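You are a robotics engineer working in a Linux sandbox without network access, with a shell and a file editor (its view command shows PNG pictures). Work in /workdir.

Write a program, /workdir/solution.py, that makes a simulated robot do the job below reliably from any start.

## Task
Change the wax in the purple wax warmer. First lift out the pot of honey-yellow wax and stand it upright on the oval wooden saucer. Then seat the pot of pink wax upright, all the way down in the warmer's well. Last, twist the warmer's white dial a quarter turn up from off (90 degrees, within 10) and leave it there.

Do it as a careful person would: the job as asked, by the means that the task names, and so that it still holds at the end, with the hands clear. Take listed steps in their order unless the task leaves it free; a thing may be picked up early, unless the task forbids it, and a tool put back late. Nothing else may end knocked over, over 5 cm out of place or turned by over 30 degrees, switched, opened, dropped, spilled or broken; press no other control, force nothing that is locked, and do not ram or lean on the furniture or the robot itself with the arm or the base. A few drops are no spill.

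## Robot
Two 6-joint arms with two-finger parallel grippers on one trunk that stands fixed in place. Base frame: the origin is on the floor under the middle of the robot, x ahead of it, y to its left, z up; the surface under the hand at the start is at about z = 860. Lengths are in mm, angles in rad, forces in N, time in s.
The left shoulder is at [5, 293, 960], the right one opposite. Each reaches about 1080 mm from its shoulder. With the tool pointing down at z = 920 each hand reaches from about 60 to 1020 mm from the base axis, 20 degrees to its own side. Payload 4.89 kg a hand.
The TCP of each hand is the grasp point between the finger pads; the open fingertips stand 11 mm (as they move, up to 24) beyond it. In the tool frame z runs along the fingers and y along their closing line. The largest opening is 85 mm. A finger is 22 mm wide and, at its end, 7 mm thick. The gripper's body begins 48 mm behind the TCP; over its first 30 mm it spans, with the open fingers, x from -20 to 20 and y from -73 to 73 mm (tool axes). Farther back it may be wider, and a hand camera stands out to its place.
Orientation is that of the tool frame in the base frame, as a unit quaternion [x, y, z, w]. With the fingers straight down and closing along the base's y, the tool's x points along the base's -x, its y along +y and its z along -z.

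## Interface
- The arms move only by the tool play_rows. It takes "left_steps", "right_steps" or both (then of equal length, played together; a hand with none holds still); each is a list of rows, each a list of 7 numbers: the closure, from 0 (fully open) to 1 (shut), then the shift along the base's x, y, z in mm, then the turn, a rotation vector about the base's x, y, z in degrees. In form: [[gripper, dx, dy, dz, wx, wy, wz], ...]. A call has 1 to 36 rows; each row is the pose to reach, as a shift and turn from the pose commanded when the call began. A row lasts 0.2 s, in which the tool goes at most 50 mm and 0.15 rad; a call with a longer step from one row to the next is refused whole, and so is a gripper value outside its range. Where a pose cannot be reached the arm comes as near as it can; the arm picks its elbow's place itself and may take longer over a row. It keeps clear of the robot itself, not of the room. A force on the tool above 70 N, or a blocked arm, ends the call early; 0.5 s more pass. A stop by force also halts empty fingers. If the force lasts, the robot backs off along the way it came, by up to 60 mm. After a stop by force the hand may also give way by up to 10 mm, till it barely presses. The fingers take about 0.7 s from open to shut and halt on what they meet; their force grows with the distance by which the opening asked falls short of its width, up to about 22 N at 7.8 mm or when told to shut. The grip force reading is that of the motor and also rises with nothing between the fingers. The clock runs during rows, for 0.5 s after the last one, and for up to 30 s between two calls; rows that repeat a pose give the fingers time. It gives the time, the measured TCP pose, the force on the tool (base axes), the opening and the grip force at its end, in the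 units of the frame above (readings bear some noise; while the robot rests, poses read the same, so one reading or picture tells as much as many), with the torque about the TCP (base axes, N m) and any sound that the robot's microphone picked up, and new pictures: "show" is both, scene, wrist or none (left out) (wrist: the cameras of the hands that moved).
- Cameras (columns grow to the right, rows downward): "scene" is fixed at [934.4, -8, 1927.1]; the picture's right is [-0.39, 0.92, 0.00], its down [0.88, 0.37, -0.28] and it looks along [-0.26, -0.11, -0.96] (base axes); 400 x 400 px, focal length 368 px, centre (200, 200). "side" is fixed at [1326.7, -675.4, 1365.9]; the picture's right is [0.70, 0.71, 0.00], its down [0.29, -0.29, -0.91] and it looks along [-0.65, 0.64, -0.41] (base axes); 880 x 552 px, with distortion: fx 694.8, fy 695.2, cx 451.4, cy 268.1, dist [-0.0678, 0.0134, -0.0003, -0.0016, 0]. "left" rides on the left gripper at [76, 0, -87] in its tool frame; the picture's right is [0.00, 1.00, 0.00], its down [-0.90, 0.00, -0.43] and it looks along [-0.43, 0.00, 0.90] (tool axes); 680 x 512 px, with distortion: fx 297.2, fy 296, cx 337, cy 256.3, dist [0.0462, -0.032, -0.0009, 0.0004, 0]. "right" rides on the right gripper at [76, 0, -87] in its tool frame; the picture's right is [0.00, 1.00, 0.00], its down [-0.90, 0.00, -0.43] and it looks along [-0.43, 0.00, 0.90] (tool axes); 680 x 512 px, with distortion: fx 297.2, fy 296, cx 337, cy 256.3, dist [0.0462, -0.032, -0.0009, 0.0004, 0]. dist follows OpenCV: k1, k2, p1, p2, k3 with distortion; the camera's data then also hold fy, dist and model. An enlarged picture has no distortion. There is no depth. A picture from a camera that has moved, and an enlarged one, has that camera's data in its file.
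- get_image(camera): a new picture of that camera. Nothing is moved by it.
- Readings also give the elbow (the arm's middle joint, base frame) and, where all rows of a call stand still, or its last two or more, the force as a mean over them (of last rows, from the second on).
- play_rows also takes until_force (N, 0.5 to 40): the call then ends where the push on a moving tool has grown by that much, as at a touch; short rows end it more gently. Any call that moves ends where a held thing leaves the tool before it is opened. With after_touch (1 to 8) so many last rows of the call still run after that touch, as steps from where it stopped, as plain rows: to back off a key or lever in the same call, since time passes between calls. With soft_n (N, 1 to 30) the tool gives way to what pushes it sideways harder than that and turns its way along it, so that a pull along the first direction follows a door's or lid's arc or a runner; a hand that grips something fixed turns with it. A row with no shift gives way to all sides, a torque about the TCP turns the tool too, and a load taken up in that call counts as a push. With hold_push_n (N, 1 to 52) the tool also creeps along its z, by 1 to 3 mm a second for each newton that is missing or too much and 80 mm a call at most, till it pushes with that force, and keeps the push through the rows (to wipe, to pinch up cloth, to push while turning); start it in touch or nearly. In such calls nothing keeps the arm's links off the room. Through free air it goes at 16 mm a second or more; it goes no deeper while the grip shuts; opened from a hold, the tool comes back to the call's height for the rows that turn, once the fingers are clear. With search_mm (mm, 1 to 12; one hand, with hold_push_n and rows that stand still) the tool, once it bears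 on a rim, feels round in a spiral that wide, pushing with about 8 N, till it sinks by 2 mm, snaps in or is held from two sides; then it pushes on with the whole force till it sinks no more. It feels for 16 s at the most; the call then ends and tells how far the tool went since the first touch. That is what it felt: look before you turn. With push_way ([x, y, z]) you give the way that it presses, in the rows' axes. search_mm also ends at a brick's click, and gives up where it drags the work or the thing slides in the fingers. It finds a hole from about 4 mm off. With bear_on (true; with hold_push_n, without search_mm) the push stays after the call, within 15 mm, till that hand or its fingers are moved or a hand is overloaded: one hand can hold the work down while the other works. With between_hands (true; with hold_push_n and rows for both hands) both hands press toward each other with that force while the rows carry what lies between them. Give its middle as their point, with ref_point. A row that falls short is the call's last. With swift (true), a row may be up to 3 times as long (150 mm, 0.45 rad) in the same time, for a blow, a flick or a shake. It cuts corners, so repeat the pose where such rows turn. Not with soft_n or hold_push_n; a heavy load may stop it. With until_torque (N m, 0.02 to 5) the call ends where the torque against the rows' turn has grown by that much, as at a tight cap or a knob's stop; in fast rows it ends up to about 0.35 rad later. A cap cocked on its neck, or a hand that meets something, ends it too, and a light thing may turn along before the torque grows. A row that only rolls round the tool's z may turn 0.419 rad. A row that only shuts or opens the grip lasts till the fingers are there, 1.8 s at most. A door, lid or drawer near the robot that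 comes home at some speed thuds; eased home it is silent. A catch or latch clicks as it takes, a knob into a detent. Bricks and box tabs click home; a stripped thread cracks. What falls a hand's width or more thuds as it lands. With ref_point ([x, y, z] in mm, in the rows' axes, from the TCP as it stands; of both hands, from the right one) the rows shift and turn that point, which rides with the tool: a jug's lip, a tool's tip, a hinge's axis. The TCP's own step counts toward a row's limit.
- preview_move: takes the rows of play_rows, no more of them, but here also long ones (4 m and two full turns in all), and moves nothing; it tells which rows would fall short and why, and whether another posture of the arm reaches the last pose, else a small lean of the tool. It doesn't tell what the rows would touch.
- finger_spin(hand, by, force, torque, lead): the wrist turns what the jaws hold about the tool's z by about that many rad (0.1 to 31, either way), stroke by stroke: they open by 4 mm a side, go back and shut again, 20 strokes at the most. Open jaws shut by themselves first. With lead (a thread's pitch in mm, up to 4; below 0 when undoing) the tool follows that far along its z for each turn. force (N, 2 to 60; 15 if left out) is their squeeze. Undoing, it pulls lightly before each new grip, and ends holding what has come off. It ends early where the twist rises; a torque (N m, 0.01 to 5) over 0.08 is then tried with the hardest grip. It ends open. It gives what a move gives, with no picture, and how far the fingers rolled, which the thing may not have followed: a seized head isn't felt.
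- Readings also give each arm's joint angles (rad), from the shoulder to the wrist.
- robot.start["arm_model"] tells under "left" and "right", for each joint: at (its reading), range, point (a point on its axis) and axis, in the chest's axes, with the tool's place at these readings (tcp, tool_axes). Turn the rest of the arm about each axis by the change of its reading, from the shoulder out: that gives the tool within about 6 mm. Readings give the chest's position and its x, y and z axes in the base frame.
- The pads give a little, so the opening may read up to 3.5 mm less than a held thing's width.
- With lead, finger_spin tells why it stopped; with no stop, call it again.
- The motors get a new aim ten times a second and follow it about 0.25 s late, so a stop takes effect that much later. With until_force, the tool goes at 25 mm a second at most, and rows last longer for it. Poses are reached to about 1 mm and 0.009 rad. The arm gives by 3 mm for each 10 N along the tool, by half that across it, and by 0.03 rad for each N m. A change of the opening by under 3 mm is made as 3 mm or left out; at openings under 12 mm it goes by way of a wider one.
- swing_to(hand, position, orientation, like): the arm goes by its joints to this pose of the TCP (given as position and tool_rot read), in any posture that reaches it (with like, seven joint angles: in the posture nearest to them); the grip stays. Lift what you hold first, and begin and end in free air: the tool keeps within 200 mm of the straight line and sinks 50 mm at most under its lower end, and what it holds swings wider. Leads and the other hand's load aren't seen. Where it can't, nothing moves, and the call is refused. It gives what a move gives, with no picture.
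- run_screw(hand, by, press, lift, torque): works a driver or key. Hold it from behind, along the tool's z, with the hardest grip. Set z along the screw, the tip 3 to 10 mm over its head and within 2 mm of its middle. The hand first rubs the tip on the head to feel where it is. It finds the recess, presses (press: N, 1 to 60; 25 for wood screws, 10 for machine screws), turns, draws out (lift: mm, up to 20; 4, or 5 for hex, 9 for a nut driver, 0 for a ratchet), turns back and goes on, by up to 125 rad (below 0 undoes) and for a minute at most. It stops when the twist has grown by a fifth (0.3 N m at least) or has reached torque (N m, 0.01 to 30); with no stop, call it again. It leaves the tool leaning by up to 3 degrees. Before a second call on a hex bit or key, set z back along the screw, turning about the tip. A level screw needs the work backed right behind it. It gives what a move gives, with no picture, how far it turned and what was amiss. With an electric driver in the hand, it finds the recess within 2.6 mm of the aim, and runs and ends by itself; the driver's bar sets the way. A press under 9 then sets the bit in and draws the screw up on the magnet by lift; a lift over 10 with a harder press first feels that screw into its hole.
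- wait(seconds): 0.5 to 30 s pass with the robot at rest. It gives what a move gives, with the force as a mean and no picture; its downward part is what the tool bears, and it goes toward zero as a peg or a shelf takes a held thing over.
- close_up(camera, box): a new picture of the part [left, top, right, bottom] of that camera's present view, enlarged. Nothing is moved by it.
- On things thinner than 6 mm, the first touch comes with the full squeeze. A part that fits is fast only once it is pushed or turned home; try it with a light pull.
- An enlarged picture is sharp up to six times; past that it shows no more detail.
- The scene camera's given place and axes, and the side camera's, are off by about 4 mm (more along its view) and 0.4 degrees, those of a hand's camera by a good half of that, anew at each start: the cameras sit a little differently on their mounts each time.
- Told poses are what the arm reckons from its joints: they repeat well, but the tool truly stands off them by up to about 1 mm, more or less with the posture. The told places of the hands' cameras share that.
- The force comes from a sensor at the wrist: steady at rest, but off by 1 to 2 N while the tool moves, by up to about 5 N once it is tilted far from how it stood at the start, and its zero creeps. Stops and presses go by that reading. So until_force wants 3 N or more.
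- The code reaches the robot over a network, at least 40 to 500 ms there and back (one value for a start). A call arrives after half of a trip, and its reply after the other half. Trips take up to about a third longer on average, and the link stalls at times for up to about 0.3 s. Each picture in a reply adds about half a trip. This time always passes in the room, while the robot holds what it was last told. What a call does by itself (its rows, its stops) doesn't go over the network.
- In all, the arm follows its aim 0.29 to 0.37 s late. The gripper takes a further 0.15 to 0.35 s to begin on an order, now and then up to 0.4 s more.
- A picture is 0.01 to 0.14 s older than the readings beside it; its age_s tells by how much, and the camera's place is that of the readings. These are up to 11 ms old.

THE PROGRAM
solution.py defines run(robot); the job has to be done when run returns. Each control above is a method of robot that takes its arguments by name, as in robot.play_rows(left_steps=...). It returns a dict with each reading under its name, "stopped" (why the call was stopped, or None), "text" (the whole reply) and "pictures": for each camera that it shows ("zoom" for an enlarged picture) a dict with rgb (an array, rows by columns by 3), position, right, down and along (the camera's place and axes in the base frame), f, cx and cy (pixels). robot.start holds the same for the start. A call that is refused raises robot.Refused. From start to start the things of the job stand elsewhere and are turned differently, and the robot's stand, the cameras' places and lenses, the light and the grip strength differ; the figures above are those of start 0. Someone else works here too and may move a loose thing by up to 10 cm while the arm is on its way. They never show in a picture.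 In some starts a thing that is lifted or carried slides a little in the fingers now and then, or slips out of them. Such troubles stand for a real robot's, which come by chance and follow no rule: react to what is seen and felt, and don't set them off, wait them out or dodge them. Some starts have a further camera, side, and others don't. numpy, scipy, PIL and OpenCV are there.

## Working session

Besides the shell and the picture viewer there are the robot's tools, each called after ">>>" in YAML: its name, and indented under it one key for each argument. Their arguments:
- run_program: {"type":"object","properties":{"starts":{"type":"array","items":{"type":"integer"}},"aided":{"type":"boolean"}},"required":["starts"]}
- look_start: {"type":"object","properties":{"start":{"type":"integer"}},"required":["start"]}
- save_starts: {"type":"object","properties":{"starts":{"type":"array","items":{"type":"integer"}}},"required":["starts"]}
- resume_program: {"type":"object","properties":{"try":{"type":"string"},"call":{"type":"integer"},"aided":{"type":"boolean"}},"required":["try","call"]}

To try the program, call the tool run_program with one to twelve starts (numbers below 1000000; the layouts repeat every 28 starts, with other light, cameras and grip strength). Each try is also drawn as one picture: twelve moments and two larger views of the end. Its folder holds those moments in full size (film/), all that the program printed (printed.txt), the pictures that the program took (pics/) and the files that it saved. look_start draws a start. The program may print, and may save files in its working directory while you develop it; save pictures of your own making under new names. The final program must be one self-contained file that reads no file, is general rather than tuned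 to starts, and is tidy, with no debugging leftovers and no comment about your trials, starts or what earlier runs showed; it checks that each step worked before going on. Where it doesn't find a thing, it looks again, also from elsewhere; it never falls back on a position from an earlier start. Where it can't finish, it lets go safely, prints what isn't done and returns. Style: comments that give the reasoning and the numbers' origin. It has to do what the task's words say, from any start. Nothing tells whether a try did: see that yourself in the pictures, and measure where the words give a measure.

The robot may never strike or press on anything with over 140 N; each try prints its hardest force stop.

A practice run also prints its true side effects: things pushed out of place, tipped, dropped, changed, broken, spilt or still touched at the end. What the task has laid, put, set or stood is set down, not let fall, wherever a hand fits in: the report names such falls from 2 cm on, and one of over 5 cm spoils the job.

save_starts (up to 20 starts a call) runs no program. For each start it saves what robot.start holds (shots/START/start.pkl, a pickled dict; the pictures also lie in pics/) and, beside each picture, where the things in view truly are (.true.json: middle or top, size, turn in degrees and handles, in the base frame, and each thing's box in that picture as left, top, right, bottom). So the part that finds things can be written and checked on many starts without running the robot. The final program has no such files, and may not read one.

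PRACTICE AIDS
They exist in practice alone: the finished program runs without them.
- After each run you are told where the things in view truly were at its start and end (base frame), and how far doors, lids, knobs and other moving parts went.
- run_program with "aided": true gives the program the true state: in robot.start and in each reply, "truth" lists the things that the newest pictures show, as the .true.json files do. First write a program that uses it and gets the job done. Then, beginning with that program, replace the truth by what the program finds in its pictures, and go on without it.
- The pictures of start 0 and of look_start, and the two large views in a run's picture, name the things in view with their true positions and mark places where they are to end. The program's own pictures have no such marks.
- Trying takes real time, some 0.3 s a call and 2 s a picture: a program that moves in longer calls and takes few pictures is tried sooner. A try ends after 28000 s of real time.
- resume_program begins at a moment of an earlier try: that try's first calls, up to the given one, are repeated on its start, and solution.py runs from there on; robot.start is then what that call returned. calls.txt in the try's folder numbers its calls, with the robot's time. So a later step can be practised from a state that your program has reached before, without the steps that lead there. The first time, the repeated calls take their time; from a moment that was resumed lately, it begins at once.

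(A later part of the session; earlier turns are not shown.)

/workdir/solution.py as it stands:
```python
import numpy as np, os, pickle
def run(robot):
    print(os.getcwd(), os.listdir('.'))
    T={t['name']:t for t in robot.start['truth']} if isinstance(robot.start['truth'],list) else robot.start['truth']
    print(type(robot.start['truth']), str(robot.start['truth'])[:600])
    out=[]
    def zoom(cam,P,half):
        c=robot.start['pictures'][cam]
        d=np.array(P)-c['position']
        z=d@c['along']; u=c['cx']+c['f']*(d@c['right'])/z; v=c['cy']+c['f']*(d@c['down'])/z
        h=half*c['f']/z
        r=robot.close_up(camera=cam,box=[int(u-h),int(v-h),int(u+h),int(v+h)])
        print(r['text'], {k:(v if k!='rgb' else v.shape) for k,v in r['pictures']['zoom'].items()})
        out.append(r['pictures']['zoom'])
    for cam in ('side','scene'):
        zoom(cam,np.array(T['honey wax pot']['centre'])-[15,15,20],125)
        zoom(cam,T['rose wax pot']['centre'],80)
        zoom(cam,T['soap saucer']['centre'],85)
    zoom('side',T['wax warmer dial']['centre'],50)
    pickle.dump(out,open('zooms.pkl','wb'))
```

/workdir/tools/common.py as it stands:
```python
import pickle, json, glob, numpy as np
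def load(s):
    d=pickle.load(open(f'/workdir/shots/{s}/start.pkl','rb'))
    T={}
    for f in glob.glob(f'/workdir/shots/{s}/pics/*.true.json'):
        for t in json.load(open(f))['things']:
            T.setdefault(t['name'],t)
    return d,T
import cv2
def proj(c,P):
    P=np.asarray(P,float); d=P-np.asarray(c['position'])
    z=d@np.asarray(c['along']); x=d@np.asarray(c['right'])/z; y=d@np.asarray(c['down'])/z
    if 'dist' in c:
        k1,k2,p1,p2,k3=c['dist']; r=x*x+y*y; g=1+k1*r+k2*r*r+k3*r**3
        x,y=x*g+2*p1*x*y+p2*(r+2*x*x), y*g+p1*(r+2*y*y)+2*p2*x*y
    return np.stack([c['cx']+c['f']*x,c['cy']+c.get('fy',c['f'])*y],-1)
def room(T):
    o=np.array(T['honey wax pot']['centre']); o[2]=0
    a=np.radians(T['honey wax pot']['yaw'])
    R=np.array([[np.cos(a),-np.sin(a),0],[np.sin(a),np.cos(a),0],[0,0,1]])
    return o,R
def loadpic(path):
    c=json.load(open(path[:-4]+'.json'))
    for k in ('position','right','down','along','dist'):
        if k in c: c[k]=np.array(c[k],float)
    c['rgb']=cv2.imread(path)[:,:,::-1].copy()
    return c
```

View /tmp/a.png

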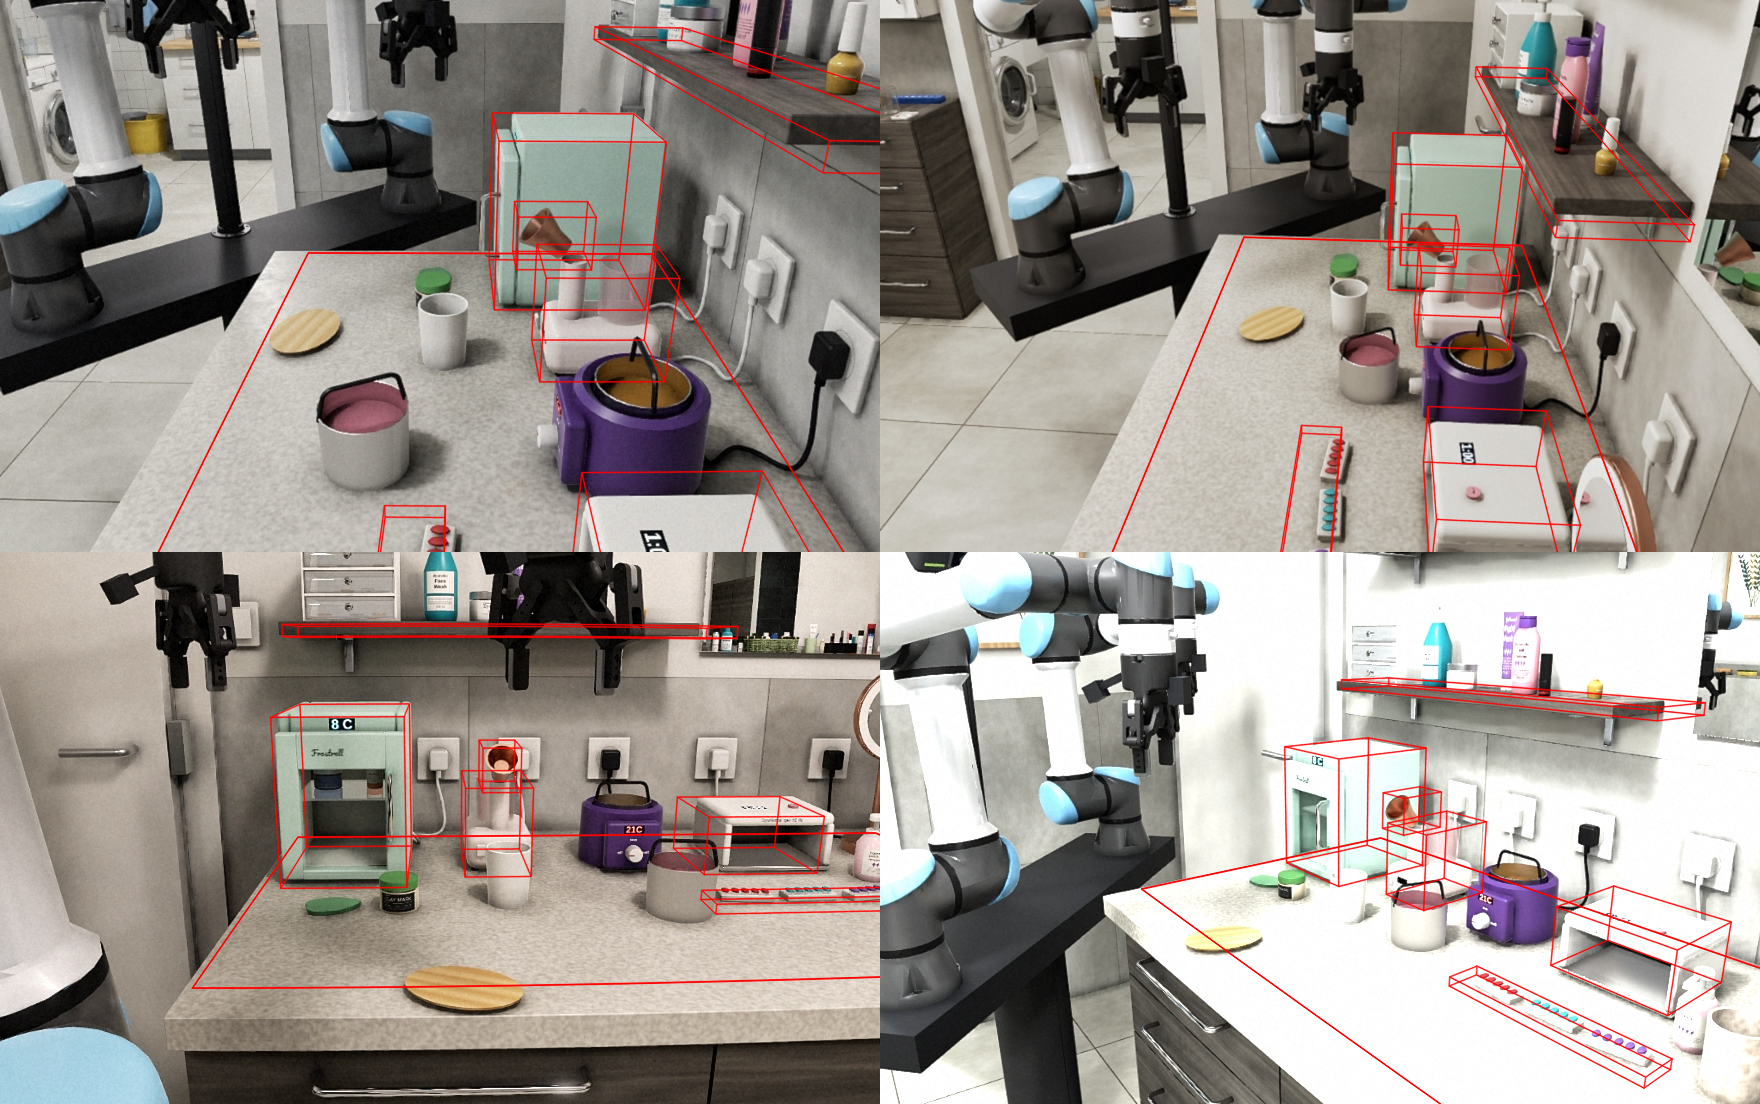

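```bash
mkdir -p /workdir/dev; cd /workdir/dev; cat > p1_geometry.py <<'E'
import numpy as np
import cv2
from scipy.spatial.transform import Rotation

UP = np.array([0.0, 0.0, 1.0])
COUNTER = 860.0
POT_R, POT_RIM, BAR_H = 49.0, 75.0, 106.0
WELL_FLOOR = 894.0
WARMER_R, WARMER_TOP = 73.0, 962.0
DIAL_Z, PANEL_V, DIAL_FACE_V = 898.0, -84.0, -104.0
SAUCER_TOP = 869.0


def unit(v):
    return v / np.linalg.norm(v, axis=-1, keepdims=True)


def heading(angle):
    return np.array([np.cos(angle), np.sin(angle), 0.0])


def turn(axis, angle):
    return Rotation.from_rotvec(np.asarray(axis) * angle).as_matrix()


def wrap(angle, period=2 * np.pi):
    return (angle + period / 2) % period - period / 2


def pose(position, y, z):
    """A tool pose as a 4 x 4 matrix, from its place, closing line and finger direction."""
    T = np.eye(4)
    T[:3] = np.column_stack([np.cross(y, z), y, z, position])
    return T


def shifted(T, shift):
    T = T.copy()
    T[:3, 3] += shift
    return T


def turned(T, axis, angle, point):
    """The pose T turned about a line through point."""
    M = np.eye(4)
    M[:3, :3] = turn(axis, angle)
    M[:3, 3] = point - M[:3, :3] @ point
    return M @ T


def backed(T, distance):
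    return shifted(T, -distance * T[:3, 2])


def between(A, B, shares):
    """Poses at the given shares of the straight way from A to B."""
    shares = np.asarray(shares, float)
    spin = Rotation.from_matrix(B[:3, :3] @ A[:3, :3].T).as_rotvec()
    T = np.tile(np.eye(4), (len(shares), 1, 1))
    T[:, :3, :3] = Rotation.from_rotvec(np.outer(shares, spin)).as_matrix() @ A[:3, :3]
    T[:, :3, 3] = A[:3, 3] + np.outer(shares, B[:3, 3] - A[:3, 3])
    return T


def gap(A, B):
    """Distance and angle between two poses."""
    cosine = (np.trace(B[:3, :3] @ A[:3, :3].T) - 1) / 2
    return np.linalg.norm(B[:3, 3] - A[:3, 3]), np.arccos(np.clip(cosine, -1, 1))


def along(poses, step=25.0, turn_step=0.15):
    """Closely spaced poses on the way through the given ones."""
    way = [poses[0][None]]
    for A, B in zip(poses, poses[1:]):
        distance, angle = gap(A, B)
        count = int(np.ceil(max(distance / step, angle / turn_step, 1)))
        way.append(between(A, B, np.arange(1, count + 1) / count))
    return np.concatenate(way)


def hand_balls(opening):
    """The gripper as balls (x, y, z, radius) in the tool frame."""
    balls = [(0, 0, z, 42) for z in (-222, -190, -160, -130, -100)]
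    balls += [(82, 0, -98, 30), (55, 0, -115, 15), (-48, 0, -115, 22)]
    half = opening / 2
    for s in (-1, 1):
        balls += [(x, s * (half + 4), z, 5) for x in (-7, 7) for z in (-8, 6, 19)]
        balls += [(x, s * y, z, r) for x in (-7, 7) for y, z, r in
                  ((half + 11, -20, 10), (half + 23, -29, 10), (half / 2 + 42, -48, 10), (58, -70, 12), (25, -60, 20))]
    return np.array(balls, float)


class Arm:
    """Closed-form kinematics of one arm, elbow up and wrist as at the start."""

    def __init__(self, start, side):
        model = start['arm_model'][side]
        point = np.array(model['point']) + start['chest position']
        normal = np.array(model['axis'][1])
        in_plane = lambda v: np.linalg.norm(v - (v @ normal) * normal)
        self.side = side
        self.shoulder = point[0]
        self.offset = (point[5] - point[0]) @ normal
        self.upper, self.fore = in_plane(point[3] - point[1]), in_plane(point[4] - point[3])
        self.wrist_link = 100.0
        self.tool_length = 242.0
        self.ranges = np.array(model['range'])

    def posture(self, T):
        """For poses T (n, 4, 4): the arm's balls (n, k, 3), their radii and the spare reach in mm."""
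        tool_y, tool_z = T[:, :3, 1], T[:, :3, 2]
        centre = T[:, :3, 3] - self.tool_length * tool_z
        flat = centre[:, :2] - self.shoulder[:2]
        radius = np.linalg.norm(flat, axis=1)
        pan = np.arctan2(flat[:, 1], flat[:, 0]) - np.arcsin(np.clip(self.offset / radius, -1, 1))
        out = np.column_stack([np.cos(pan), np.sin(pan), 0 * pan])
        normal = np.cross(UP, out)
        inward = np.sign(self.offset) * normal
        link = unit(np.cross(tool_z, normal))
        wrist = centre - self.wrist_link * link - self.offset * normal
        ahead, above = np.sum((wrist - self.shoulder) * out, 1), wrist[:, 2] - self.shoulder[2]
        span = np.hypot(ahead, above)
        lean = np.arctan2(ahead, above) - np.arccos(np.clip(
            (self.upper ** 2 + span ** 2 - self.fore ** 2) / (2 * self.upper * span), -1, 1))
        elbow = self.shoulder + self.upper * (np.sin(lean)[:, None] * out + np.cos(lean)[:, None] * UP)
        roll = np.arctan2(np.sum(np.cross(normal, tool_y) * tool_z, 1), np.sum(normal * tool_y, 1))
        spare = np.min([self.upper + self.fore - span, (ahead - 190) / 2,
                        (self.ranges[6, 1] - 0.15 - np.abs(roll)) * 100,
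                        (0.9 - np.abs(np.sum(tool_z * normal, 1))) * 300], axis=0)
        chains = [(self.shoulder + 138 * inward, elbow + 138 * inward, 8, 60), (elbow + 138 * inward, elbow + 20 * inward, 3, 60),
                  (elbow + 7 * inward, wrist + 7 * inward, 11, 43), (wrist - 13 * inward, wrist + 134 * inward, 5, 44),
                  (wrist + 134 * inward - 12 * link, centre + 12 * link, 4, 44), (centre - 15 * tool_z, centre, 2, 44)]
        balls = np.concatenate([np.linspace(a, b, n, axis=1) for a, b, n, _ in chains], axis=1)
        radii = np.concatenate([np.full(n, float(r)) for _, _, n, r in chains])
        self.debug = dict(pan=pan, lean=lean, span=span, roll=roll, elbow=elbow, wrist=wrist)
        return balls, radii, spare


def box_distance(P, box):
    low, high = np.array(box[0::2], float), np.array(box[1::2], float)
    outside = np.maximum(low - P, P - high)
    return np.linalg.norm(np.maximum(outside, 0), axis=-1) + np.minimum(outside.max(-1), 0)


def can_distance(P, centre, radius, top):
    side, above = np.linalg.norm(P[..., :2] - centre[:2], axis=-1) - radius, P[..., 2] - top
    return np.hypot(np.maximum(side, 0), np.maximum(above, 0)) + np.minimum(np.maximum(side, above), 0)


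FITTINGS = {
    'fridge': (-575, -365, -165, 115, 0, 1135),
    'steamer': (-280, -160, -115, 90, 0, 1085),
    'lamp': (125, 335, -85, 85, 0, 965),
    'far end': (380, 900, -230, 180, 0, 1200),
    'shelf': (-590, 140, 20, 180, 1240, 1500),
    'wall': (-2000, 2000, 140, 900, 0, 3000),
    'cup': (-256, -184, -246, -174, 0, 947),
    'jar': (-410, -350, -260, -200, 0, 910),
    'strips': (75, 410, -245, -185, 0, 878),
}
E
cat > t_kin.py <<'E'
import sys; sys.path.insert(0,'../tools')
from common import load, room
exec(open('p1_geometry.py').read())
for s in (0,10):
    d,T=load(s)
    for side in ('left','right'):
        a=Arm(d,side)
        M=np.eye(4); M[:3,:3]=Rotation.from_quat(d[side+'_tool_rot']).as_matrix(); M[:3,3]=d[side+'_position']
        a.posture(M[None]); print(side,a.offset,a.upper,a.fore,{k:np.round(v[0],3) for k,v in a.debug.items()},d[side+'_joint angles'],d[side+'_elbow'])
def clear(a,Ts,w,o,R,cans,warmer=True):
    B,r,spare=a.posture(Ts); H=hand_balls(w)
    P=np.concatenate([B,np.einsum('nij,kj->nki',Ts[:,:3,:3],H[:,:3])+Ts[:,None,:3,3]],1); r=np.r_[r,H[:,3]]
    L=(P-o)@R
    D={k:(box_distance(L,b)-r).min() for k,b in FITTINGS.items()}
    D['counter']=(box_distance(L,(-610,900,-550,180,0,860))-r).min()
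    for k,(c,rr,top) in cans.items(): D[k]=(can_distance(P,np.array(c),rr,top)-r).min()
    k=min(D,key=D.get)
    return D[k],k,spare.min()
if __name__=='__main__':
  for s in range(28):
    d,T=load(s); o,R=room(T); a=Arm(d,'left' if s==10 else 'right')
    u,v=R[:,0],R[:,1]
    dial=o+v*-97+UP*898
    cans={'honey':(T['soap saucer']['centre'],52,980)}
    out=[]
    for sweep in (92,46,31):
        best=[]
        for al in range(30,71,5):
            for th in range(-70,70,5):
                z=np.cos(np.radians(al))*v-np.sin(np.radians(al))*UP
                T0=pose(dial-z*10,-u,z)
                Ts=np.array([turned(T0,v,np.radians(t),dial) for t in np.linspace(th,th+sweep,7)])
                c,k,sp=clear(a,Ts,40,o,R,cans)
                best.append((min(c,sp),al,th,round(c),k,round(sp)))
        out.append(max(best)[1:])
    print(s,out)
E
python3 t_kin.py
```

```text
left -133.98779 424.97427234676434 392.00608320865496 {'pan': np.float64(-0.407), 'lean': np.float64(0.019), 'span': np.float64(617.193), 'roll': np.float64(-0.407), 'elbow': array([  67.417,  416.656, 1384.795]), 'wrist': array([ 424.686,  262.447, 1432.2  ])} [0.407, 0.019, 0.0, 1.431, 1.45, 1.571, 0.407] [65.2, 410.1, 1385.0]
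right 134.05071999999998 425.01525835910206 392.0031173227524 {'pan': np.float64(-0.004), 'lean': np.float64(-0.128), 'span': np.float64(622.959), 'roll': np.float64(-0.002), 'elbow': array([   5.47 , -419.874, 1381.415]), 'wrist': array([ 381.044, -421.434, 1493.7  ])} [-0.003, -0.129, 0.0, 1.408, 1.279, 1.571, -0.003] [5.1, -412.7, 1380.9]
left -133.95859 425.04438538947926 392.0133352289631 {'pan': np.float64(0.506), 'lean': np.float64(-0.168), 'span': np.float64(565.265), 'roll': np.float64(0.508), 'elbow': array([  -2.133,  385.404, 1378.946]), 'wrist': array([ 338.11 ,  574.   , 1427.327])} [-0.506, -0.169, 0.0, 1.616, 1.45, 1.571, -0.508] [1.0, 378.8, 1379.1]
right 133.99703 425.00509722744556 391.9915903845234 {'pan': np.float64(0.762), 'lean': np.float64(0.192), 'span': np.float64(650.71), 'roll': np.float64(0.762), 'elbow': array([ 118.658, -364.17 , 1377.12 ]), 'wrist': array([ 401.237,  -94.269, 1408.1  ])} [0.763, 0.192, 0.0, 1.3, 1.492, 1.571, 0.763] [114.0, -359.0, 1377.1]
0 [(50, -45, 8, 'counter', 15), (65, -25, 13, 'counter', 21), (65, -15, 16, 'counter', 32)]
1 [(50, -45, 8, 'counter', 16), (70, -25, 13, 'counter', 39), (70, -15, 16, 'counter', 51)]
2 [(45, -50, 7, 'counter', 15), (40, -25, 13, 'counter', 46), (60, -15, 16, 'counter', 19)]
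3 [(45, -15, -21, 'honey', -21), (65, -25, 13, 'counter', 26), (70, -15, 16, 'counter', 19)]
4 [(45, -50, 7, 'counter', 15), (40, -25, 13, 'counter', 46), (60, -15, 16, 'counter', 19)]
5 [(50, -25, -12, 'honey', -11), (65, -25, 13, 'counter', 21), (65, -15, 16, 'counter', 32)]
6 [(50, -30, -6, 'honey', -6), (65, -25, 13, 'counter', 21), (65, -15, 16, 'counter', 32)]
7 [(35, -40, -10, 'honey', -8), (65, -25, 13, 'counter', 21), (65, -15, 16, 'counter', 32)]
8 [(45, -50, 7, 'counter', 15), (40, -25, 13, 'counter', 46), (60, -15, 16, 'counter', 19)]
9 [(60, -40, -1, 'honey', 8), (70, -25, 13, 'counter', 39), (70, -15, 16, 'counter', 51)]
10 [(30, -25, -14, 'counter', -4), (40, -5, 9, 'counter', 24), (40, 0, 11, 'counter', 28)]
11 [(55, -45, 1, 'cup', 11), (65, -25, 13, 'counter', 22), (65, -15, 16, 'counter', 32)]
12 [(50, -45, 8, 'counter', 16), (70, -25, 13, 'counter', 39), (70, -15, 16, 'counter', 51)]
13 [(50, -45, 8, 'counter', 16), (70, -25, 13, 'counter', 39), (70, -15, 16, 'counter', 51)]
14 [(55, -45, 1, 'cup', 10), (65, -25, 13, 'counter', 21), (65, -15, 16, 'counter', 32)]
15 [(50, -45, 8, 'counter', 17), (65, -25, 13, 'counter', 26), (70, -15, 16, 'counter', 19)]
16 [(55, -40, 0, 'honey', 0), (65, -25, 13, 'counter', 21), (65, -15, 16, 'counter', 32)]
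17 [(50, -30, -7, 'honey', -5), (65, -25, 13, 'counter', 26), (70, -15, 16, 'counter', 20)]
18 [(50, -45, 8, 'counter', 16), (70, -25, 13, 'counter', 39), (70, -15, 16, 'counter', 51)]
19 [(50, -45, 8, 'counter', 16), (70, -25, 13, 'counter', 39), (70, -15, 16, 'counter', 51)]
20 [(55, -25, -5, 'honey', -6), (70, -25, 13, 'counter', 39), (70, -15, 16, 'counter', 51)]
21 [(55, -40, 7, 'counter', 18), (70, -25, 13, 'counter', 39), (70, -15, 16, 'counter', 51)]
22 [(45, -50, 7, 'counter', 15), (40, -25, 13, 'counter', 46), (60, -15, 16, 'counter', 19)]
23 [(50, -45, 8, 'counter', 15), (65, -25, 13, 'counter', 21), (65, -15, 16, 'counter', 32)]
24 [(50, -30, -7, 'honey', -6), (65, -25, 13, 'counter', 21), (65, -15, 16, 'counter', 32)]
25 [(50, -45, 8, 'counter', 15), (65, -25, 13, 'counter', 21), (65, -15, 16, 'counter', 32)]
26 [(45, -40, 7, 'counter', 0), (40, -25, 13, 'counter', 46), (60, -15, 16, 'counter', 19)]
27 [(50, -45, 8, 'counter', 16), (70, -25, 13, 'counter', 39), (70, -15, 16, 'counter', 51)]
```

```bash
cd /workdir/dev; cat > x_hand.py <<'E'

class Hand:
    def __init__(self, robot, side):
        self.robot, self.side = robot, side
        self.arm = Arm(robot.start, side)
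        self.closure = 0.0
        self.note(robot.start)

    def note(self, reply):
        self.reply = reply
        self.T = np.eye(4)
        self.T[:3, :3] = Rotation.from_quat(reply[self.side + '_tool_rot']).as_matrix()
        self.T[:3, 3] = reply[self.side + '_position']
        self.width = reply[self.side + '_width']
        self.force = np.array(reply[self.side + '_force'])
        return reply

    def play(self, poses, **options):
        rows = [[self.closure, *(T[:3, 3] - self.T[:3, 3]),
                 *Rotation.from_matrix(T[:3, :3] @ self.T[:3, :3].T).as_rotvec(degrees=True)] for T in poses]
        r = self.note(self.robot.play_rows(**{self.side + '_steps': np.round(rows, 3).tolist()}, **options))
        print('t %.1f rows %d pos %s err %.1f %.3f w %.1f F %s M %s stop %s' % (r['time_s'], len(rows), self.T[:3,3], *gap(self.T, poses[-1]), self.width, self.force, r[self.side+'_moment'], r['stopped']))
        extra=[l for l in r['text'].split('\n') if not l.startswith(('left_','right_','time_s','chest'))]
        if extra: print('   ', extra)
        return r

    def go(self, *goals, step=30.0, turn_step=0.12, **options):
        way = list(along([self.T, *goals], step, turn_step)[1:])
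        way = [between(self.T, way[0], [0.4])[0]] + way + [way[-1]]
        while way:
            part, way = way[:30], way[30:]
            r = self.play(part, **options)
            if r['stopped']:
                return r
        return r

    def grip(self, opening, **options):
        self.closure = float(np.clip(1 - opening / 85.0, 0, 1))
        return self.play([self.T] * 3, **options)

def bail_grasp(centre, bar, azimuth, pitch, flip, depth=0.0):
    z = np.cos(pitch) * heading(azimuth) - np.sin(pitch) * UP
    y = unit(np.cross(heading(bar), z)) * flip
    return pose(centre - depth * z, y, z)
E
cat > x_job1.py <<'E'
def run(robot):
    rad=np.radians
    tr={t['name']:t for t in robot.start['truth']}
    H=np.array(tr['honey wax pot']['centre']); S=np.array(tr['soap saucer']['centre']); P=np.array(tr['rose wax pot']['centre'])
    yaw=rad(tr['honey wax pot']['yaw'])
    h=Hand(robot,'right')
    def show(name):
        r=robot.get_image(camera='right')
        print(name,[ (t['name'],t['centre'],t.get('yaw'),t.get('tilt'),t.get('now')) for t in r['truth'] if 'wax' in t['name'] and 'centre' in t])
    def zoom(cam,Pt,half):
        c=robot.start['pictures'][cam]
        d=np.array(Pt)-c['position']
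        z=d@c['along']; u=c['cx']+c['f']*(d@c['right'])/z; v=c['cy']+c['f']*(d@c['down'])/z
        hh=half*c['f']/z
        r=robot.close_up(camera=cam,box=[int(u-hh),int(v-hh),int(u+hh),int(v+hh)])
    bar=np.r_[H[:2],1000.]
    G=bail_grasp(bar,yaw,rad(15),rad(37),1,2)
    print(G, h.arm.posture(np.array([G,shifted(G,UP*85)]))[2], h.arm.debug)
    h.go(shifted(backed(G,150),UP*30)); show('far')
    h.go(backed(G,70)); show('pre')
    h.grip(26); show('pre26')
    h.go(G,step=15,until_force=8); show('at'); zoom('side',bar,120)
    h.grip(0); show('shut'); zoom('side',bar,120)
    h.go(shifted(G,UP*15),step=5); show('up15')
    h.go(shifted(G,UP*88),step=15); show('up'); zoom('side',bar+UP*30,140)
    A=turned(shifted(G,np.r_[S[:2]-H[:2],88]),UP,rad(25),np.r_[S[:2],0])
    h.go(A); show('over saucer')
    h.go(shifted(A,-UP*95),step=20); show('low')
    h.go(shifted(A,-UP*125),step=2.5,until_force=4); show('down')
    h.note(robot.wait(seconds=0.6)); print(h.force)
    h.grip(26); show('open')
    h.go(backed(h.T,70),step=15); show('back')
    h.go(shifted(h.T,UP*90))
    py=rad(tr['rose wax pot']['yaw'])
    G=bail_grasp(np.r_[P[:2],966.],py,rad(15),rad(37),1,2)
    if G[2,1]<0: G=bail_grasp(np.r_[P[:2],966.],py,rad(15),rad(37),-1,2)
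    h.go(shifted(backed(G,100),UP*40)); show('pink far')
    h.go(backed(G,70)); show('pink pre')
    h.go(G,step=15,until_force=8); show('at')
    h.grip(0); show('shut')
    h.go(shifted(G,UP*15),step=5); show('up15')
    h.go(shifted(G,UP*122),step=20); show('up')
    A=shifted(G,np.r_[H[:2]-P[:2],122])
    h.go(A); show('over well'); zoom('side',bar+UP*30,140)
    h.go(shifted(A,-UP*100),step=4,until_force=6); show('in')
    h.note(robot.wait(seconds=0.6)); print(h.force)
    h.grip(26); show('open')
    h.go(backed(h.T,70),step=15); show('back')
    v=heading(yaw+np.pi/2); u=heading(yaw)
    dial=np.r_[H[:2],898.]-97*v
    al=rad(60)
    z=np.cos(al)*v-np.sin(al)*UP
    T0=pose(dial-z*12,-u,z)
    D=turned(T0,v,rad(-20),dial)
    h.grip(45)
    h.go(backed(h.T,60))
    h.go(shifted(backed(D,90),UP*40)); show('dial far')
    h.go(backed(D,45)); show('dial pre')
    h.go(D,step=10,until_force=6); show('dial at'); zoom('side',dial,100)
    h.grip(0); show('dial shut')
    for k in range(3):
        h.play([turned(h.T,v,rad(a),dial) for a in (3,6,9,12,15,15,15)]); show('turn')
    h.grip(45); show('open')
    h.go(backed(h.T,60),step=10); show('back')
E
cat p1_geometry.py x_hand.py x_job1.py > ../solution.py
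```

```text
(no output)
```

>>> run_program:
  starts: [0]
  aided: true

```text
start 0: the program ran to its end; ended at 133 s after 72 calls; force stops 0; side effects: none; picture: runs/004_start0/film.png
truly, at the start (base frame, mm): honey wax pot middle [1032.0, -113.0, 948.0], turned -45.0 degrees; soap saucer middle [535.0, -203.0, 864.0], turned -60.0 degrees; rose wax pot middle [824.0, -316.0, 915.0], turned 71.0 degrees; wax warmer dial middle [966.0, -180.0, 898.0], turned to 0.0 degrees (shut 0.0, open 180.0); skin care fridge door middle [620.0, 138.0, 991.0], turned to 0.0 degrees (shut 0.0, open 110.0); clay mask jar cap middle [601.0, -7.0, 902.0], turned -45.0 degrees; jade face stone middle [535.0, 61.0, 864.0], turned -30.0 degrees; skin care fridge middle [704.0, 223.0, 995.0], turned -45.0 degrees; clay mask jar middle [601.0, -7.0, 882.0], turned -45.0 degrees; jewellery chest bottom drawer middle [779.0, 298.0, 1285.0], slid to 0.0 (shut 0.0, open 90.0); jewellery chest middle drawer middle [779.0, 298.0, 1327.0], slid to 0.0 (shut 0.0, open 90.0); facial steamer nozzle middle [821.0, -13.0, 1044.0], turned to 0.2 degrees (shut -25.0, open 20.0); jewellery chest middle [781.0, 301.0, 1335.0], turned -45.0 degrees; jewellery chest top drawer middle [779.0, 298.0, 1369.0], slid to 0.0 (shut 0.0, open 90.0); face wash bottle middle [876.0, 177.0, 1342.0], turned -46.0 degrees; filling cup middle [728.0, -106.0, 903.0], turned -45.0 degrees
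truly, at the end (base frame, mm): honey wax pot middle [536.0, -202.0, 924.0], turned -19.0 degrees; soap saucer middle [535.0, -203.0, 864.0], turned -60.0 degrees; rose wax pot middle [1034.0, -114.0, 949.0], turned 70.0 degrees; wax warmer well top [1033.0, -113.0, 894.0], turned -45.0 degrees; wax warmer dial middle [966.0, -179.0, 898.0], turned to 45.1 degrees (shut 0.0, open 180.0); press-on nail middle [964.0, -337.0, 875.0], turned -51.0 degrees; wax warmer middle [1029.0, -116.0, 909.0], turned -45.0 degrees; press-on nail middle [973.0, -349.0, 875.0], turned -51.0 degrees; press-on nail middle [983.0, -361.0, 875.0], turned -51.0 degrees; press-on nail set middle [983.0, -361.0, 867.0], turned -51.0 degrees; press-on nail set middle [1054.0, -431.0, 867.0], turned -43.0 degrees; skin care fridge door middle [620.0, 138.0, 991.0], turned to 0.0 degrees (shut 0.0, open 110.0); nail lamp middle [1202.0, -297.0, 911.0], turned -45.0 degrees; filling cup middle [728.0, -106.0, 903.0], turned -45.0 degrees; facial steamer nozzle middle [821.0, -13.0, 1044.0], turned to 0.2 degrees (shut -25.0, open 20.0); nail lamp start button middle [1209.0, -346.0, 965.0], slid to -0.0 (shut 0.0, open 4.0)
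truly, parts that move: wax warmer dial turns from 0 (shut) to 180 (open) degrees: 0 at the start, 0 to 45.1 on the way, 45.1 at the end; skin care fridge door turns from 0 (shut) to 110 (open) degrees: 0 at the start, 0 to 0 on the way, 0 at the end; jewellery chest bottom drawer slides from 0 (shut) to 90 (open) mm: 0 at the start, 0 to 0 on the way, 0 at the end; jewellery chest middle drawer slides from 0 (shut) to 90 (open) mm: 0 at the start, 0 to 0 on the way, 0 at the end; facial steamer nozzle turns from -25 (shut) to 20 (open) degrees: 0.2 at the start, 0.2 to 0.2 on the way, 0.2 at the end; jewellery chest top drawer slides from 0 (shut) to 90 (open) mm: 0 at the start, 0 to 0 on the way, 0 at the end; facial steamer switch turns from -11 (shut) to 11 (open) degrees: -11 at the start, -11 to -11 on the way, -11 at the end; night mask tube flip top turns from 0 (shut) to 150 (open) degrees: -0 at the start, -0 to -0 on the way, -0 at the end
16.0, 909.0], -45.0, 0, None), ('wax warmer cord', [1143.0, -17.0, 894.0], None, None, None)]
t 118.9 rows 7 pos [ 957.8 -187.   911. ] err 0.2 0.004 w 25.6 F [-0.1 -2.1  2.7] M [0.02, -0.2, -0.02] stop None
    ["right joints allow a turn about the tool's z of: [3.665, -2.269]"]
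turn [('honey wax pot', [536.0, -202.0, 924.0], -19.0, 0, None), ('rose wax pot', [1034.0, -114.0, 949.0], 70.0, 0, None), ('wax warmer dial', [967.0, -179.0, 898.0], None, None, 14.9), ('wax warmer', [1030.0, -116.0, 909.0], -45.0, 0, None), ('wax warmer cord', [1143.0, -17.0, 894.0], None, None, None)]
t 122.2 rows 7 pos [ 959.8 -189.2  910.8] err 0.5 0.002 w 25.6 F [-2.7 -1.7  2.7] M [0.0, -0.07, -0.02] stop None
    ["right joints allow a turn about the tool's z of: [3.665, -2.269]"]
turn [('honey wax pot', [536.0, -202.0, 924.0], -19.0, 0, None), ('rose wax pot', [1034.0, -114.0, 949.0], 70.0, 0, None), ('wax warmer dial', [966.0, -179.0, 898.0], None, None, 30.1), ('wax warmer', [1029.0, -116.0, 909.0], -45.0, 0, None), ('wax warmer cord', [1143.0, -17.0, 894.0], None, None, None)]
t 125.4 rows 7 pos [ 961.9 -191.7  909.9] err 0.4 0.005 w 25.6 F [-3.7 -2.2  2.5] M [-0.06, -0.08, 0.0] stop None
    ["right joints allow a turn about the tool's z of: [3.665, -2.269]"]
turn [('honey wax pot', [536.0, -202.0, 924.0], -19.0, 0, None), ('rose wax pot', [1034.0, -114.0, 949.0], 70.0, 0, None), ('wax warmer dial', [966.0, -179.0, 898.0], None, None, 45.1), ('wax warmer', [1029.0, -116.0, 909.0], -45.0, 0, None), ('wax warmer cord', [1143.0, -17.0, 894.0], None, None, None)]
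t 128.7 rows 3 pos [ 961.9 -191.8  909.9] err 0.1 0.000 w 45.2 F [-0.6  0.6  0.2] M [-0.09, -0.05, -0.03] stop None
    ["right joints allow a turn about the tool's z of: [3.665, -2.269]"]
open [('honey wax pot', [536.0, -202.0, 924.0], -19.0, 0, None), ('rose wax pot', [1034.0, -114.0, 949.0], 70.0, 0, None), ('wax warmer dial', [966.0, -179.0, 898.0], None, None, 45.1), ('wax warmer', [1029.0, -116.0, 909.0], -45.0, 0, None), ('wax warmer cord', [1143.0, -17.0, 894.0], None, None, None)]
t 132.4 rows 9 pos [ 957.1 -227.6  955.5] err 2.0 0.003 w 45.2 F [-0.6  0.4 -0.2] M [-0.01, -0.07, -0.04] stop None
    ["right joints allow a turn about the tool's z of: [3.665, -2.269]"]
back [('honey wax pot', [536.0, -202.0, 924.0], -19.0, 0, None), ('rose wax pot', [1034.0, -114.0, 949.0], 70.0, 0, None), ('wax warmer dial', [966.0, -179.0, 898.0], None, None, 45.1), ('wax warmer', [1029.0, -116.0, 909.0], -45.0, 0, None)]
```

```bash
cd /workdir; grep -v "joints allow" runs/004_start0/printed.txt | sed -e "s/('wax warmer cord[^)]*)//; s/('wax warmer dial[^)]*)//; s/, None//g; s/ wax pot//g; s/wax warmer/ww/; s/stop None//" | cut -c1-190 | head -90; ls runs/004_start0/pics/*.png | xargs -n1 basename | tr '\n' ' '
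```

```text
[[-4.35273269e-01  4.64159728e-01  7.71422665e-01  1.03045715e+03]
 [ 8.61295534e-01  4.64159728e-01  2.06702080e-01 -1.13413404e+02]
 [-2.62120553e-01  7.54394786e-01 -6.01815023e-01  1.00120363e+03]
 [ 0.00000000e+00  0.00000000e+00  0.00000000e+00  1.00000000e+00]] [55.97419983 39.42859863] {'pan': array([0.15318495, 0.15318495]), 'lean': array([1.07256394, 1.02180608]), 'span': array(
       [ 418.21452387, -364.77821069, 1181.68406491]]), 'wrist': array([[ 804.5262771 , -305.13380334, 1067.1507281 ],
       [ 804.5262771 , -305.13380334, 1152.1507281 ]])}
t 4.6 rows 18 pos [ 914.2 -144.4 1121.6] err 0.6 0.003 w 85.2 F [-2.2  0.1 -0.8] M [0.03, -0.3, -0.06] 
far [('honey', [1032.0, -113.0, 948.0], -45.0, 0), ('rose', [824.0, -316.0, 915.0], 71.0, 0), , ('ww', [1029.0, -117.0, 909.0], -45.0, 0)]
t 7.7 rows 6 pos [ 976.9 -127.7 1042.6] err 0.9 0.005 w 85.2 F [-2.  -0.1 -0.4] M [0.01, -0.25, -0.04] 
pre [('honey', [1032.0, -113.0, 948.0], -45.0, 0), ('rose', [824.0, -316.0, 915.0], 71.0, 0), , ('ww', [1029.0, -117.0, 909.0], -45.0, 0), ('wax warmer plug', [1179.0, 5.0, 1010.0], -45.0, 9
t 10.9 rows 3 pos [ 976.9 -127.8 1042.9] err 0.3 0.000 w 26.0 F [-2.   0.  -0.4] M [0.0, -0.24, -0.06] 
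pre26 [('honey', [1032.0, -113.0, 948.0], -45.0, 0), ('rose', [824.0, -316.0, 915.0], 71.0, 0), , ('ww', [1029.0, -117.0, 909.0], -45.0, 0), ('wax warmer plug', [1179.0, 5.0, 1010.0], -45.0,
t 15.7 rows 7 pos [1030.4 -113.7 1001.2] err 0.3 0.004 w 26.0 F [-2.5 -0.2 -0.1] M [0.03, -0.26, -0.05] 
at [('honey', [1032.0, -113.0, 948.0], -45.0, 0), ('rose', [824.0, -316.0, 915.0], 71.0, 0), , ('ww', [1029.0, -117.0, 909.0], -45.0, 0), ('wax warmer plug', [1179.0, 5.0, 1010.0], -45.0, 90
t 20.4 rows 3 pos [1030.9 -113.7 1001.3] err 0.5 0.000 w 5.6 F [-2.7 -0.5 -0.5] M [0.07, -0.28, -0.03] 
shut [('honey', [1034.0, -112.0, 950.0], -44.0, 0), ('rose', [824.0, -316.0, 915.0], 71.0, 0), , ('ww', [1029.0, -117.0, 909.0], -45.0, 0), ('wax warmer plug', [1179.0, 5.0, 1010.0], -45.0, 
t 24.0 rows 5 pos [1029.8 -113.6 1017.2] err 1.2 0.004 w 5.6 F [-2.  0. -4.] M [0.03, -0.26, -0.07] 
up15 [('honey', [1032.0, -112.0, 965.0], -44.0, 0), ('rose', [824.0, -316.0, 915.0], 71.0, 0), , ('ww', [1029.0, -117.0, 909.0], -45.0, 0), ('wax warmer plug', [1179.0, 5.0, 1010.0], -45.0, 
t 27.3 rows 7 pos [1031.  -113.3 1088.8] err 0.7 0.006 w 5.6 F [-2.4  0.  -3.9] M [0.03, -0.28, -0.08] 
up [('honey', [1034.0, -112.0, 1037.0], -44.0, 1), ('rose', [824.0, -316.0, 915.0], 71.0, 0), , ('ww', [1029.0, -117.0, 909.0], -45.0, 0), ('wax warmer plug', [1179.0, 5.0, 1010.0], -45.0, 9
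t 33.8 rows 19 pos [ 533.4 -203.5 1089.6] err 0.8 0.004 w 5.6 F [-1.4  0.3 -3.7] M [0.02, -0.15, -0.11] 
over saucer [('honey', [536.0, -201.0, 1038.0], -19.0, 1), ('rose', [824.0, -316.0, 915.0], 71.0, 0), ]
t 37.1 rows 7 pos [ 534.2 -204.2  994.3] err 0.5 0.005 w 5.6 F [-1.7 -0.2 -3. ] M [0.01, -0.13, -0.08] 
low [('honey', [536.0, -202.0, 942.0], -19.0, 1), ('rose', [824.0, -316.0, 915.0], 71.0, 0), ]
t 41.0 rows 15 pos [ 533.5 -204.4  976.1] err 11.9 0.006 w 5.6 F [-1.6  0.2 -3.4] M [0.0, -0.17, -0.12] stop stopped in row 11 (right hand): the force on the tool changed by as much as was a
down [('honey', [536.0, -202.0, 924.0], -20.0, 0), ('rose', [824.0, -316.0, 915.0], 71.0, 0), ]
[-1.8  0.5 -3.2]
t 46.4 rows 3 pos [ 533.5 -204.3  975.4] err 1.1 0.000 w 26.0 F [-2.   0.3  0. ] M [-0.02, -0.19, -0.16] 
open [('honey', [536.0, -202.0, 924.0], -19.0, 0), ('rose', [824.0, -316.0, 915.0], 71.0, 0), ]
t 49.7 rows 7 pos [ 490.6 -240.  1017. ] err 0.6 0.003 w 26.0 F [-1.4  0.1 -0.1] M [0.0, -0.16, -0.11] 
back [('honey', [536.0, -202.0, 924.0], -19.0, 0), ('rose', [824.0, -316.0, 915.0], 71.0, 0), ]
t 52.7 rows 5 pos [ 490.2 -239.9 1107.9] err 1.0 0.002 w 26.0 F [-1.5 -0.1 -0.4] M [0.07, -0.2, -0.12] 
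t 56.3 rows 12 pos [ 745.7 -336.8 1066.5] err 1.0 0.005 w 26.0 F [-2.5  0.5 -0.2] M [-0.04, -0.26, -0.15] 
pink far [('honey', [536.0, -202.0, 924.0], -19.0, 0), ('rose', [824.0, -316.0, 915.0], 71.0, 0), ]
t 59.3 rows 5 pos [ 768.4 -331.1 1009.7] err 0.4 0.005 w 26.0 F [-2.  0.  0.] M [0.02, -0.18, -0.05] 
pink pre [('honey', [536.0, -202.0, 924.0], -19.0, 0), ('rose', [824.0, -316.0, 915.0], 71.0, 0), ]
t 64.2 rows 7 pos [ 822.  -316.4  967.1] err 0.5 0.002 w 26.0 F [-2.  -0.3 -0.4] M [0.04, -0.23, -0.03] 
at [('honey', [536.0, -202.0, 924.0], -19.0, 0), ('rose', [824.0, -316.0, 915.0], 71.0, 0), ]
t 67.1 rows 3 pos [ 822.1 -316.4  966.7] err 0.4 0.000 w 5.6 F [-2.5  0.4 -0.1] M [0.0, -0.22, -0.06] 
shut [('honey', [536.0, -202.0, 924.0], -19.0, 0), ('rose', [825.0, -316.0, 915.0], 70.0, 0), ]
t 70.3 rows 6 pos [ 823.1 -316.4  982.3] err 0.7 0.002 w 5.6 F [-2.1 -0.1 -4. ] M [0.01, -0.27, -0.07] 
up15 [('honey', [536.0, -202.0, 924.0], -19.0, 0), ('rose', [826.0, -316.0, 930.0], 70.0, 0), ]
t 73.9 rows 8 pos [ 822.3 -316.5 1089.5] err 0.3 0.010 w 5.6 F [-1.8 -0.4 -4.2] M [0.07, -0.29, -0.01] 
up [('honey', [536.0, -202.0, 924.0], -19.0, 0), ('rose', [825.0, -316.0, 1037.0], 70.0, 1), , ('ww', [1029.0, -117.0, 909.0], -45.0, 0)]
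t 78.2 rows 12 pos [1029.9 -113.1 1089.1] err 0.6 0.005 w 5.6 F [-2.5 -0.8 -3.9] M [0.08, -0.32, 0.01] 
over well [('honey', [536.0, -202.0, 924.0], -19.0, 0), ('rose', [1033.0, -113.0, 1038.0], 70.0, 0), , ('ww', [1029.0, -117.0, 909.0], -45.0, 0), ('wax warmer plug', [1179.0, 5.0, 1010.0], -
t 86.0 rows 27 pos [1031.2 -113.6 1000.1] err 10.9 0.007 w 5.6 F [-2.  -0.1 -2.2] M [0.0, -0.26, -0.03] stop stopped in row 26 (right hand): the force on the tool changed by as much as was a
in [('honey', [536.0, -202.0, 924.0], -19.0, 0), ('rose', [1034.0, -114.0, 949.0], 70.0, 0), , ('ww', [1029.0, -117.0, 909.0], -45.0, 0), ('wax warmer plug', [1179.0, 5.0, 1010.0], -45.0, 90
[-1.9 -0.3 -3.8]
t 90.5 rows 3 pos [1031.  -113.8 1000.2] err 0.4 0.007 w 26.0 F [-2.5 -0.5 -0.6] M [0.08, -0.3, -0.01] 
open [('honey', [536.0, -202.0, 924.0], -19.0, 0), ('rose', [1034.0, -114.0, 948.0], 70.0, 0), , ('ww', [1029.0, -117.0, 909.0], -45.0, 0), ('wax warmer plug', [1179.0, 5.0, 1010.0], -45.0, 
t 93.8 rows 7 pos [ 977.5 -128.5 1042.3] err 0.6 0.001 w 26.0 F [-1.6  0.1 -0.6] M [0.04, -0.21, -0.05] 
back [('honey', [536.0, -202.0, 924.0], -19.0, 0), ('rose', [1034.0, -114.0, 948.0], 70.0, 0), , ('ww', [1029.0, -117.0, 909.0], -45.0, 0), ('wax warmer plug', [1179.0, 5.0, 1010.0], -45.0, 
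t 96.7 rows 3 pos [ 977.5 -128.4 1042.2] err 0.1 0.001 w 44.8 F [-1.7  0.4 -0.5] M [0.01, -0.22, -0.08] 
t 98.6 rows 4 pos [ 931.4 -140.1 1078.9] err 0.7 0.000 w 44.8 F [-1.7 -0.1 -0.6] M [0.03, -0.22, -0.06] 
t 104.6 rows 24 pos [ 905.8 -196.8 1020.7] err 0.6 0.008 w 44.8 F [-0.7  0.6 -0.3] M [-0.07, -0.11, -0.05] 
dial far [('honey', [536.0, -202.0, 924.0], -19.0, 0), ('rose', [1034.0, -114.0, 948.0], 70.0, 0), , ('ww', [1029.0, -117.0, 909.0], -45.0, 0)]
t 107.6 rows 5 pos [ 931.1 -189.3  944.9] err 0.8 0.003 w 44.8 F [-1.3 -0.2 -0.1] M [0.03, -0.19, -0.01] 
dial pre [('honey', [536.0, -202.0, 924.0], -19.0, 0), ('rose', [1034.0, -114.0, 948.0], 70.0, 0), , ('ww', [1029.0, -117.0, 909.0], -45.0, 0), ]
t 111.7 rows 7 pos [ 955.3 -184.   909.5] err 2.3 0.003 w 45.2 F [-1.8 -1.   0.5] M [0.05, -0.09, 0.03] stop stopped in row 7 (right hand): the force on the tool changed by as much as was as
dial at [('honey', [536.0, -202.0, 924.0], -19.0, 0), ('rose', [1034.0, -114.0, 949.0], 70.0, 0), , ('ww', [1029.0, -117.0, 909.0], -45.0, 0), ]
t 115.7 rows 3 pos [ 955.4 -184.6  910.3] err 1.0 0.003 w 25.6 F [-3.9 -2.4  0.1] M [0.02, -0.21, 0.03] 
dial shut [('honey', [536.0, -202.0, 924.0], -19.0, 0), ('rose', [1034.0, -114.0, 949.0], 70.0, 0), , ('ww', [1030.0, -116.0, 909.0], -45.0, 0), ]
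t 118.9 rows 7 pos [ 957.8 -187.   911. ] err 0.2 0.004 w 25.6 F [-0.1 -2.1  2.7] M [0.02, -0.2, -0.02] 
turn [('honey', [536.0, -202.0, 924.0], -19.0, 0), ('rose', [1034.0, -114.0, 949.0], 70.0, 0), , ('ww', [1030.0, -116.0, 909.0], -45.0, 0), ]
t 122.2 rows 7 pos [ 959.8 -189.2  910.8] err 0.5 0.002 w 25.6 F [-2.7 -1.7  2.7] M [0.0, -0.07, -0.02] 
turn [('honey', [536.0, -202.0, 924.0], -19.0, 0), ('rose', [1034.0, -114.0, 949.0], 70.0, 0), , ('ww', [1029.0, -116.0, 909.0], -45.0, 0), ]
t 125.4 rows 7 pos [ 961.9 -191.7  909.9] err 0.4 0.005 w 25.6 F [-3.7 -2.2  2.5] M [-0.06, -0.08, 0.0] 
turn [('honey', [536.0, -202.0, 924.0], -19.0, 0), ('rose', [1034.0, -114.0, 949.0], 70.0, 0), , ('ww', [1029.0, -116.0, 909.0], -45.0, 0), ]
t 128.7 rows 3 pos [ 961.9 -191.8  909.9] err 0.1 0.000 w 45.2 F [-0.6  0.6  0.2] M [-0.09, -0.05, -0.03] 
open [('honey', [536.0, -202.0, 924.0], -19.0, 0), ('rose', [1034.0, -114.0, 949.0], 70.0, 0), , ('ww', [1029.0, -116.0, 909.0], -45.0, 0), ]
t 132.4 rows 9 pos [ 957.1 -227.6  955.5] err 2.0 0.003 w 45.2 F [-0.6  0.4 -0.2] M [-0.01, -0.07, -0.04] 
back [('honey', [536.0, -202.0, 924.0], -19.0, 0), ('rose', [1034.0, -114.0, 949.0], 70.0, 0), , ('ww', [1029.0, -116.0, 909.0], -45.0, 0)]
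000_left.png 000_right.png 000_scene.png 000_side.png 002_right.png 005_right.png 008_right.png 010_right.png 012_zoom.png 014_right.png 015_zoom.png 018_right.png 021_right.png 022_zoom.png 025_right.png 027_right.png 030_right.png 034_right.png 036_right.png 040_right.png 043_right.png 045_right.png 048_right.png 051_right.png 053_right.png 056_right.png 057_zoom.png 060_right.png 063_right.png 066_right.png 071_right.png 073_right.png 076_right.png 077_zoom.png 079_right.png 082_right.png 084_right.png 087_right.png 089_right.png 092_right.png 
```

```bash
cd /workdir; cat > tools/m.py <<'E'
import sys,cv2,numpy as np,glob,os
# usage: m.py dir cols scale id...
d,cols,sc=sys.argv[1],int(sys.argv[2]),float(sys.argv[3])
ims=[]
for i in sys.argv[4:]:
    f=glob.glob(f'{d}/pics/{int(i):03d}_*.png')[0] if i.isdigit() else i
    im=cv2.imread(f); k=min(680/im.shape[1],512/im.shape[0])*sc
    im=cv2.resize(im,None,fx=k,fy=k,interpolation=cv2.INTER_AREA)
    o=np.zeros((int(512*sc)+1,int(680*sc)+1,3),np.uint8); o[:im.shape[0],:im.shape[1]]=im
    cv2.putText(o,os.path.basename(f)[:-4],(5,18),0,0.6,(0,0,255),2); ims.append(o)
while len(ims)%cols: ims.append(ims[0]*0)
cv2.imwrite('/tmp/a.png',np.vstack([np.hstack(ims[i:i+cols]) for i in range(0,len(ims),cols)]))
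E
python3 tools/m.py runs/004_start0 3 0.9 2 8 14 21 25 40 43 56 71 73 79 87
```

```text
(no output)
```

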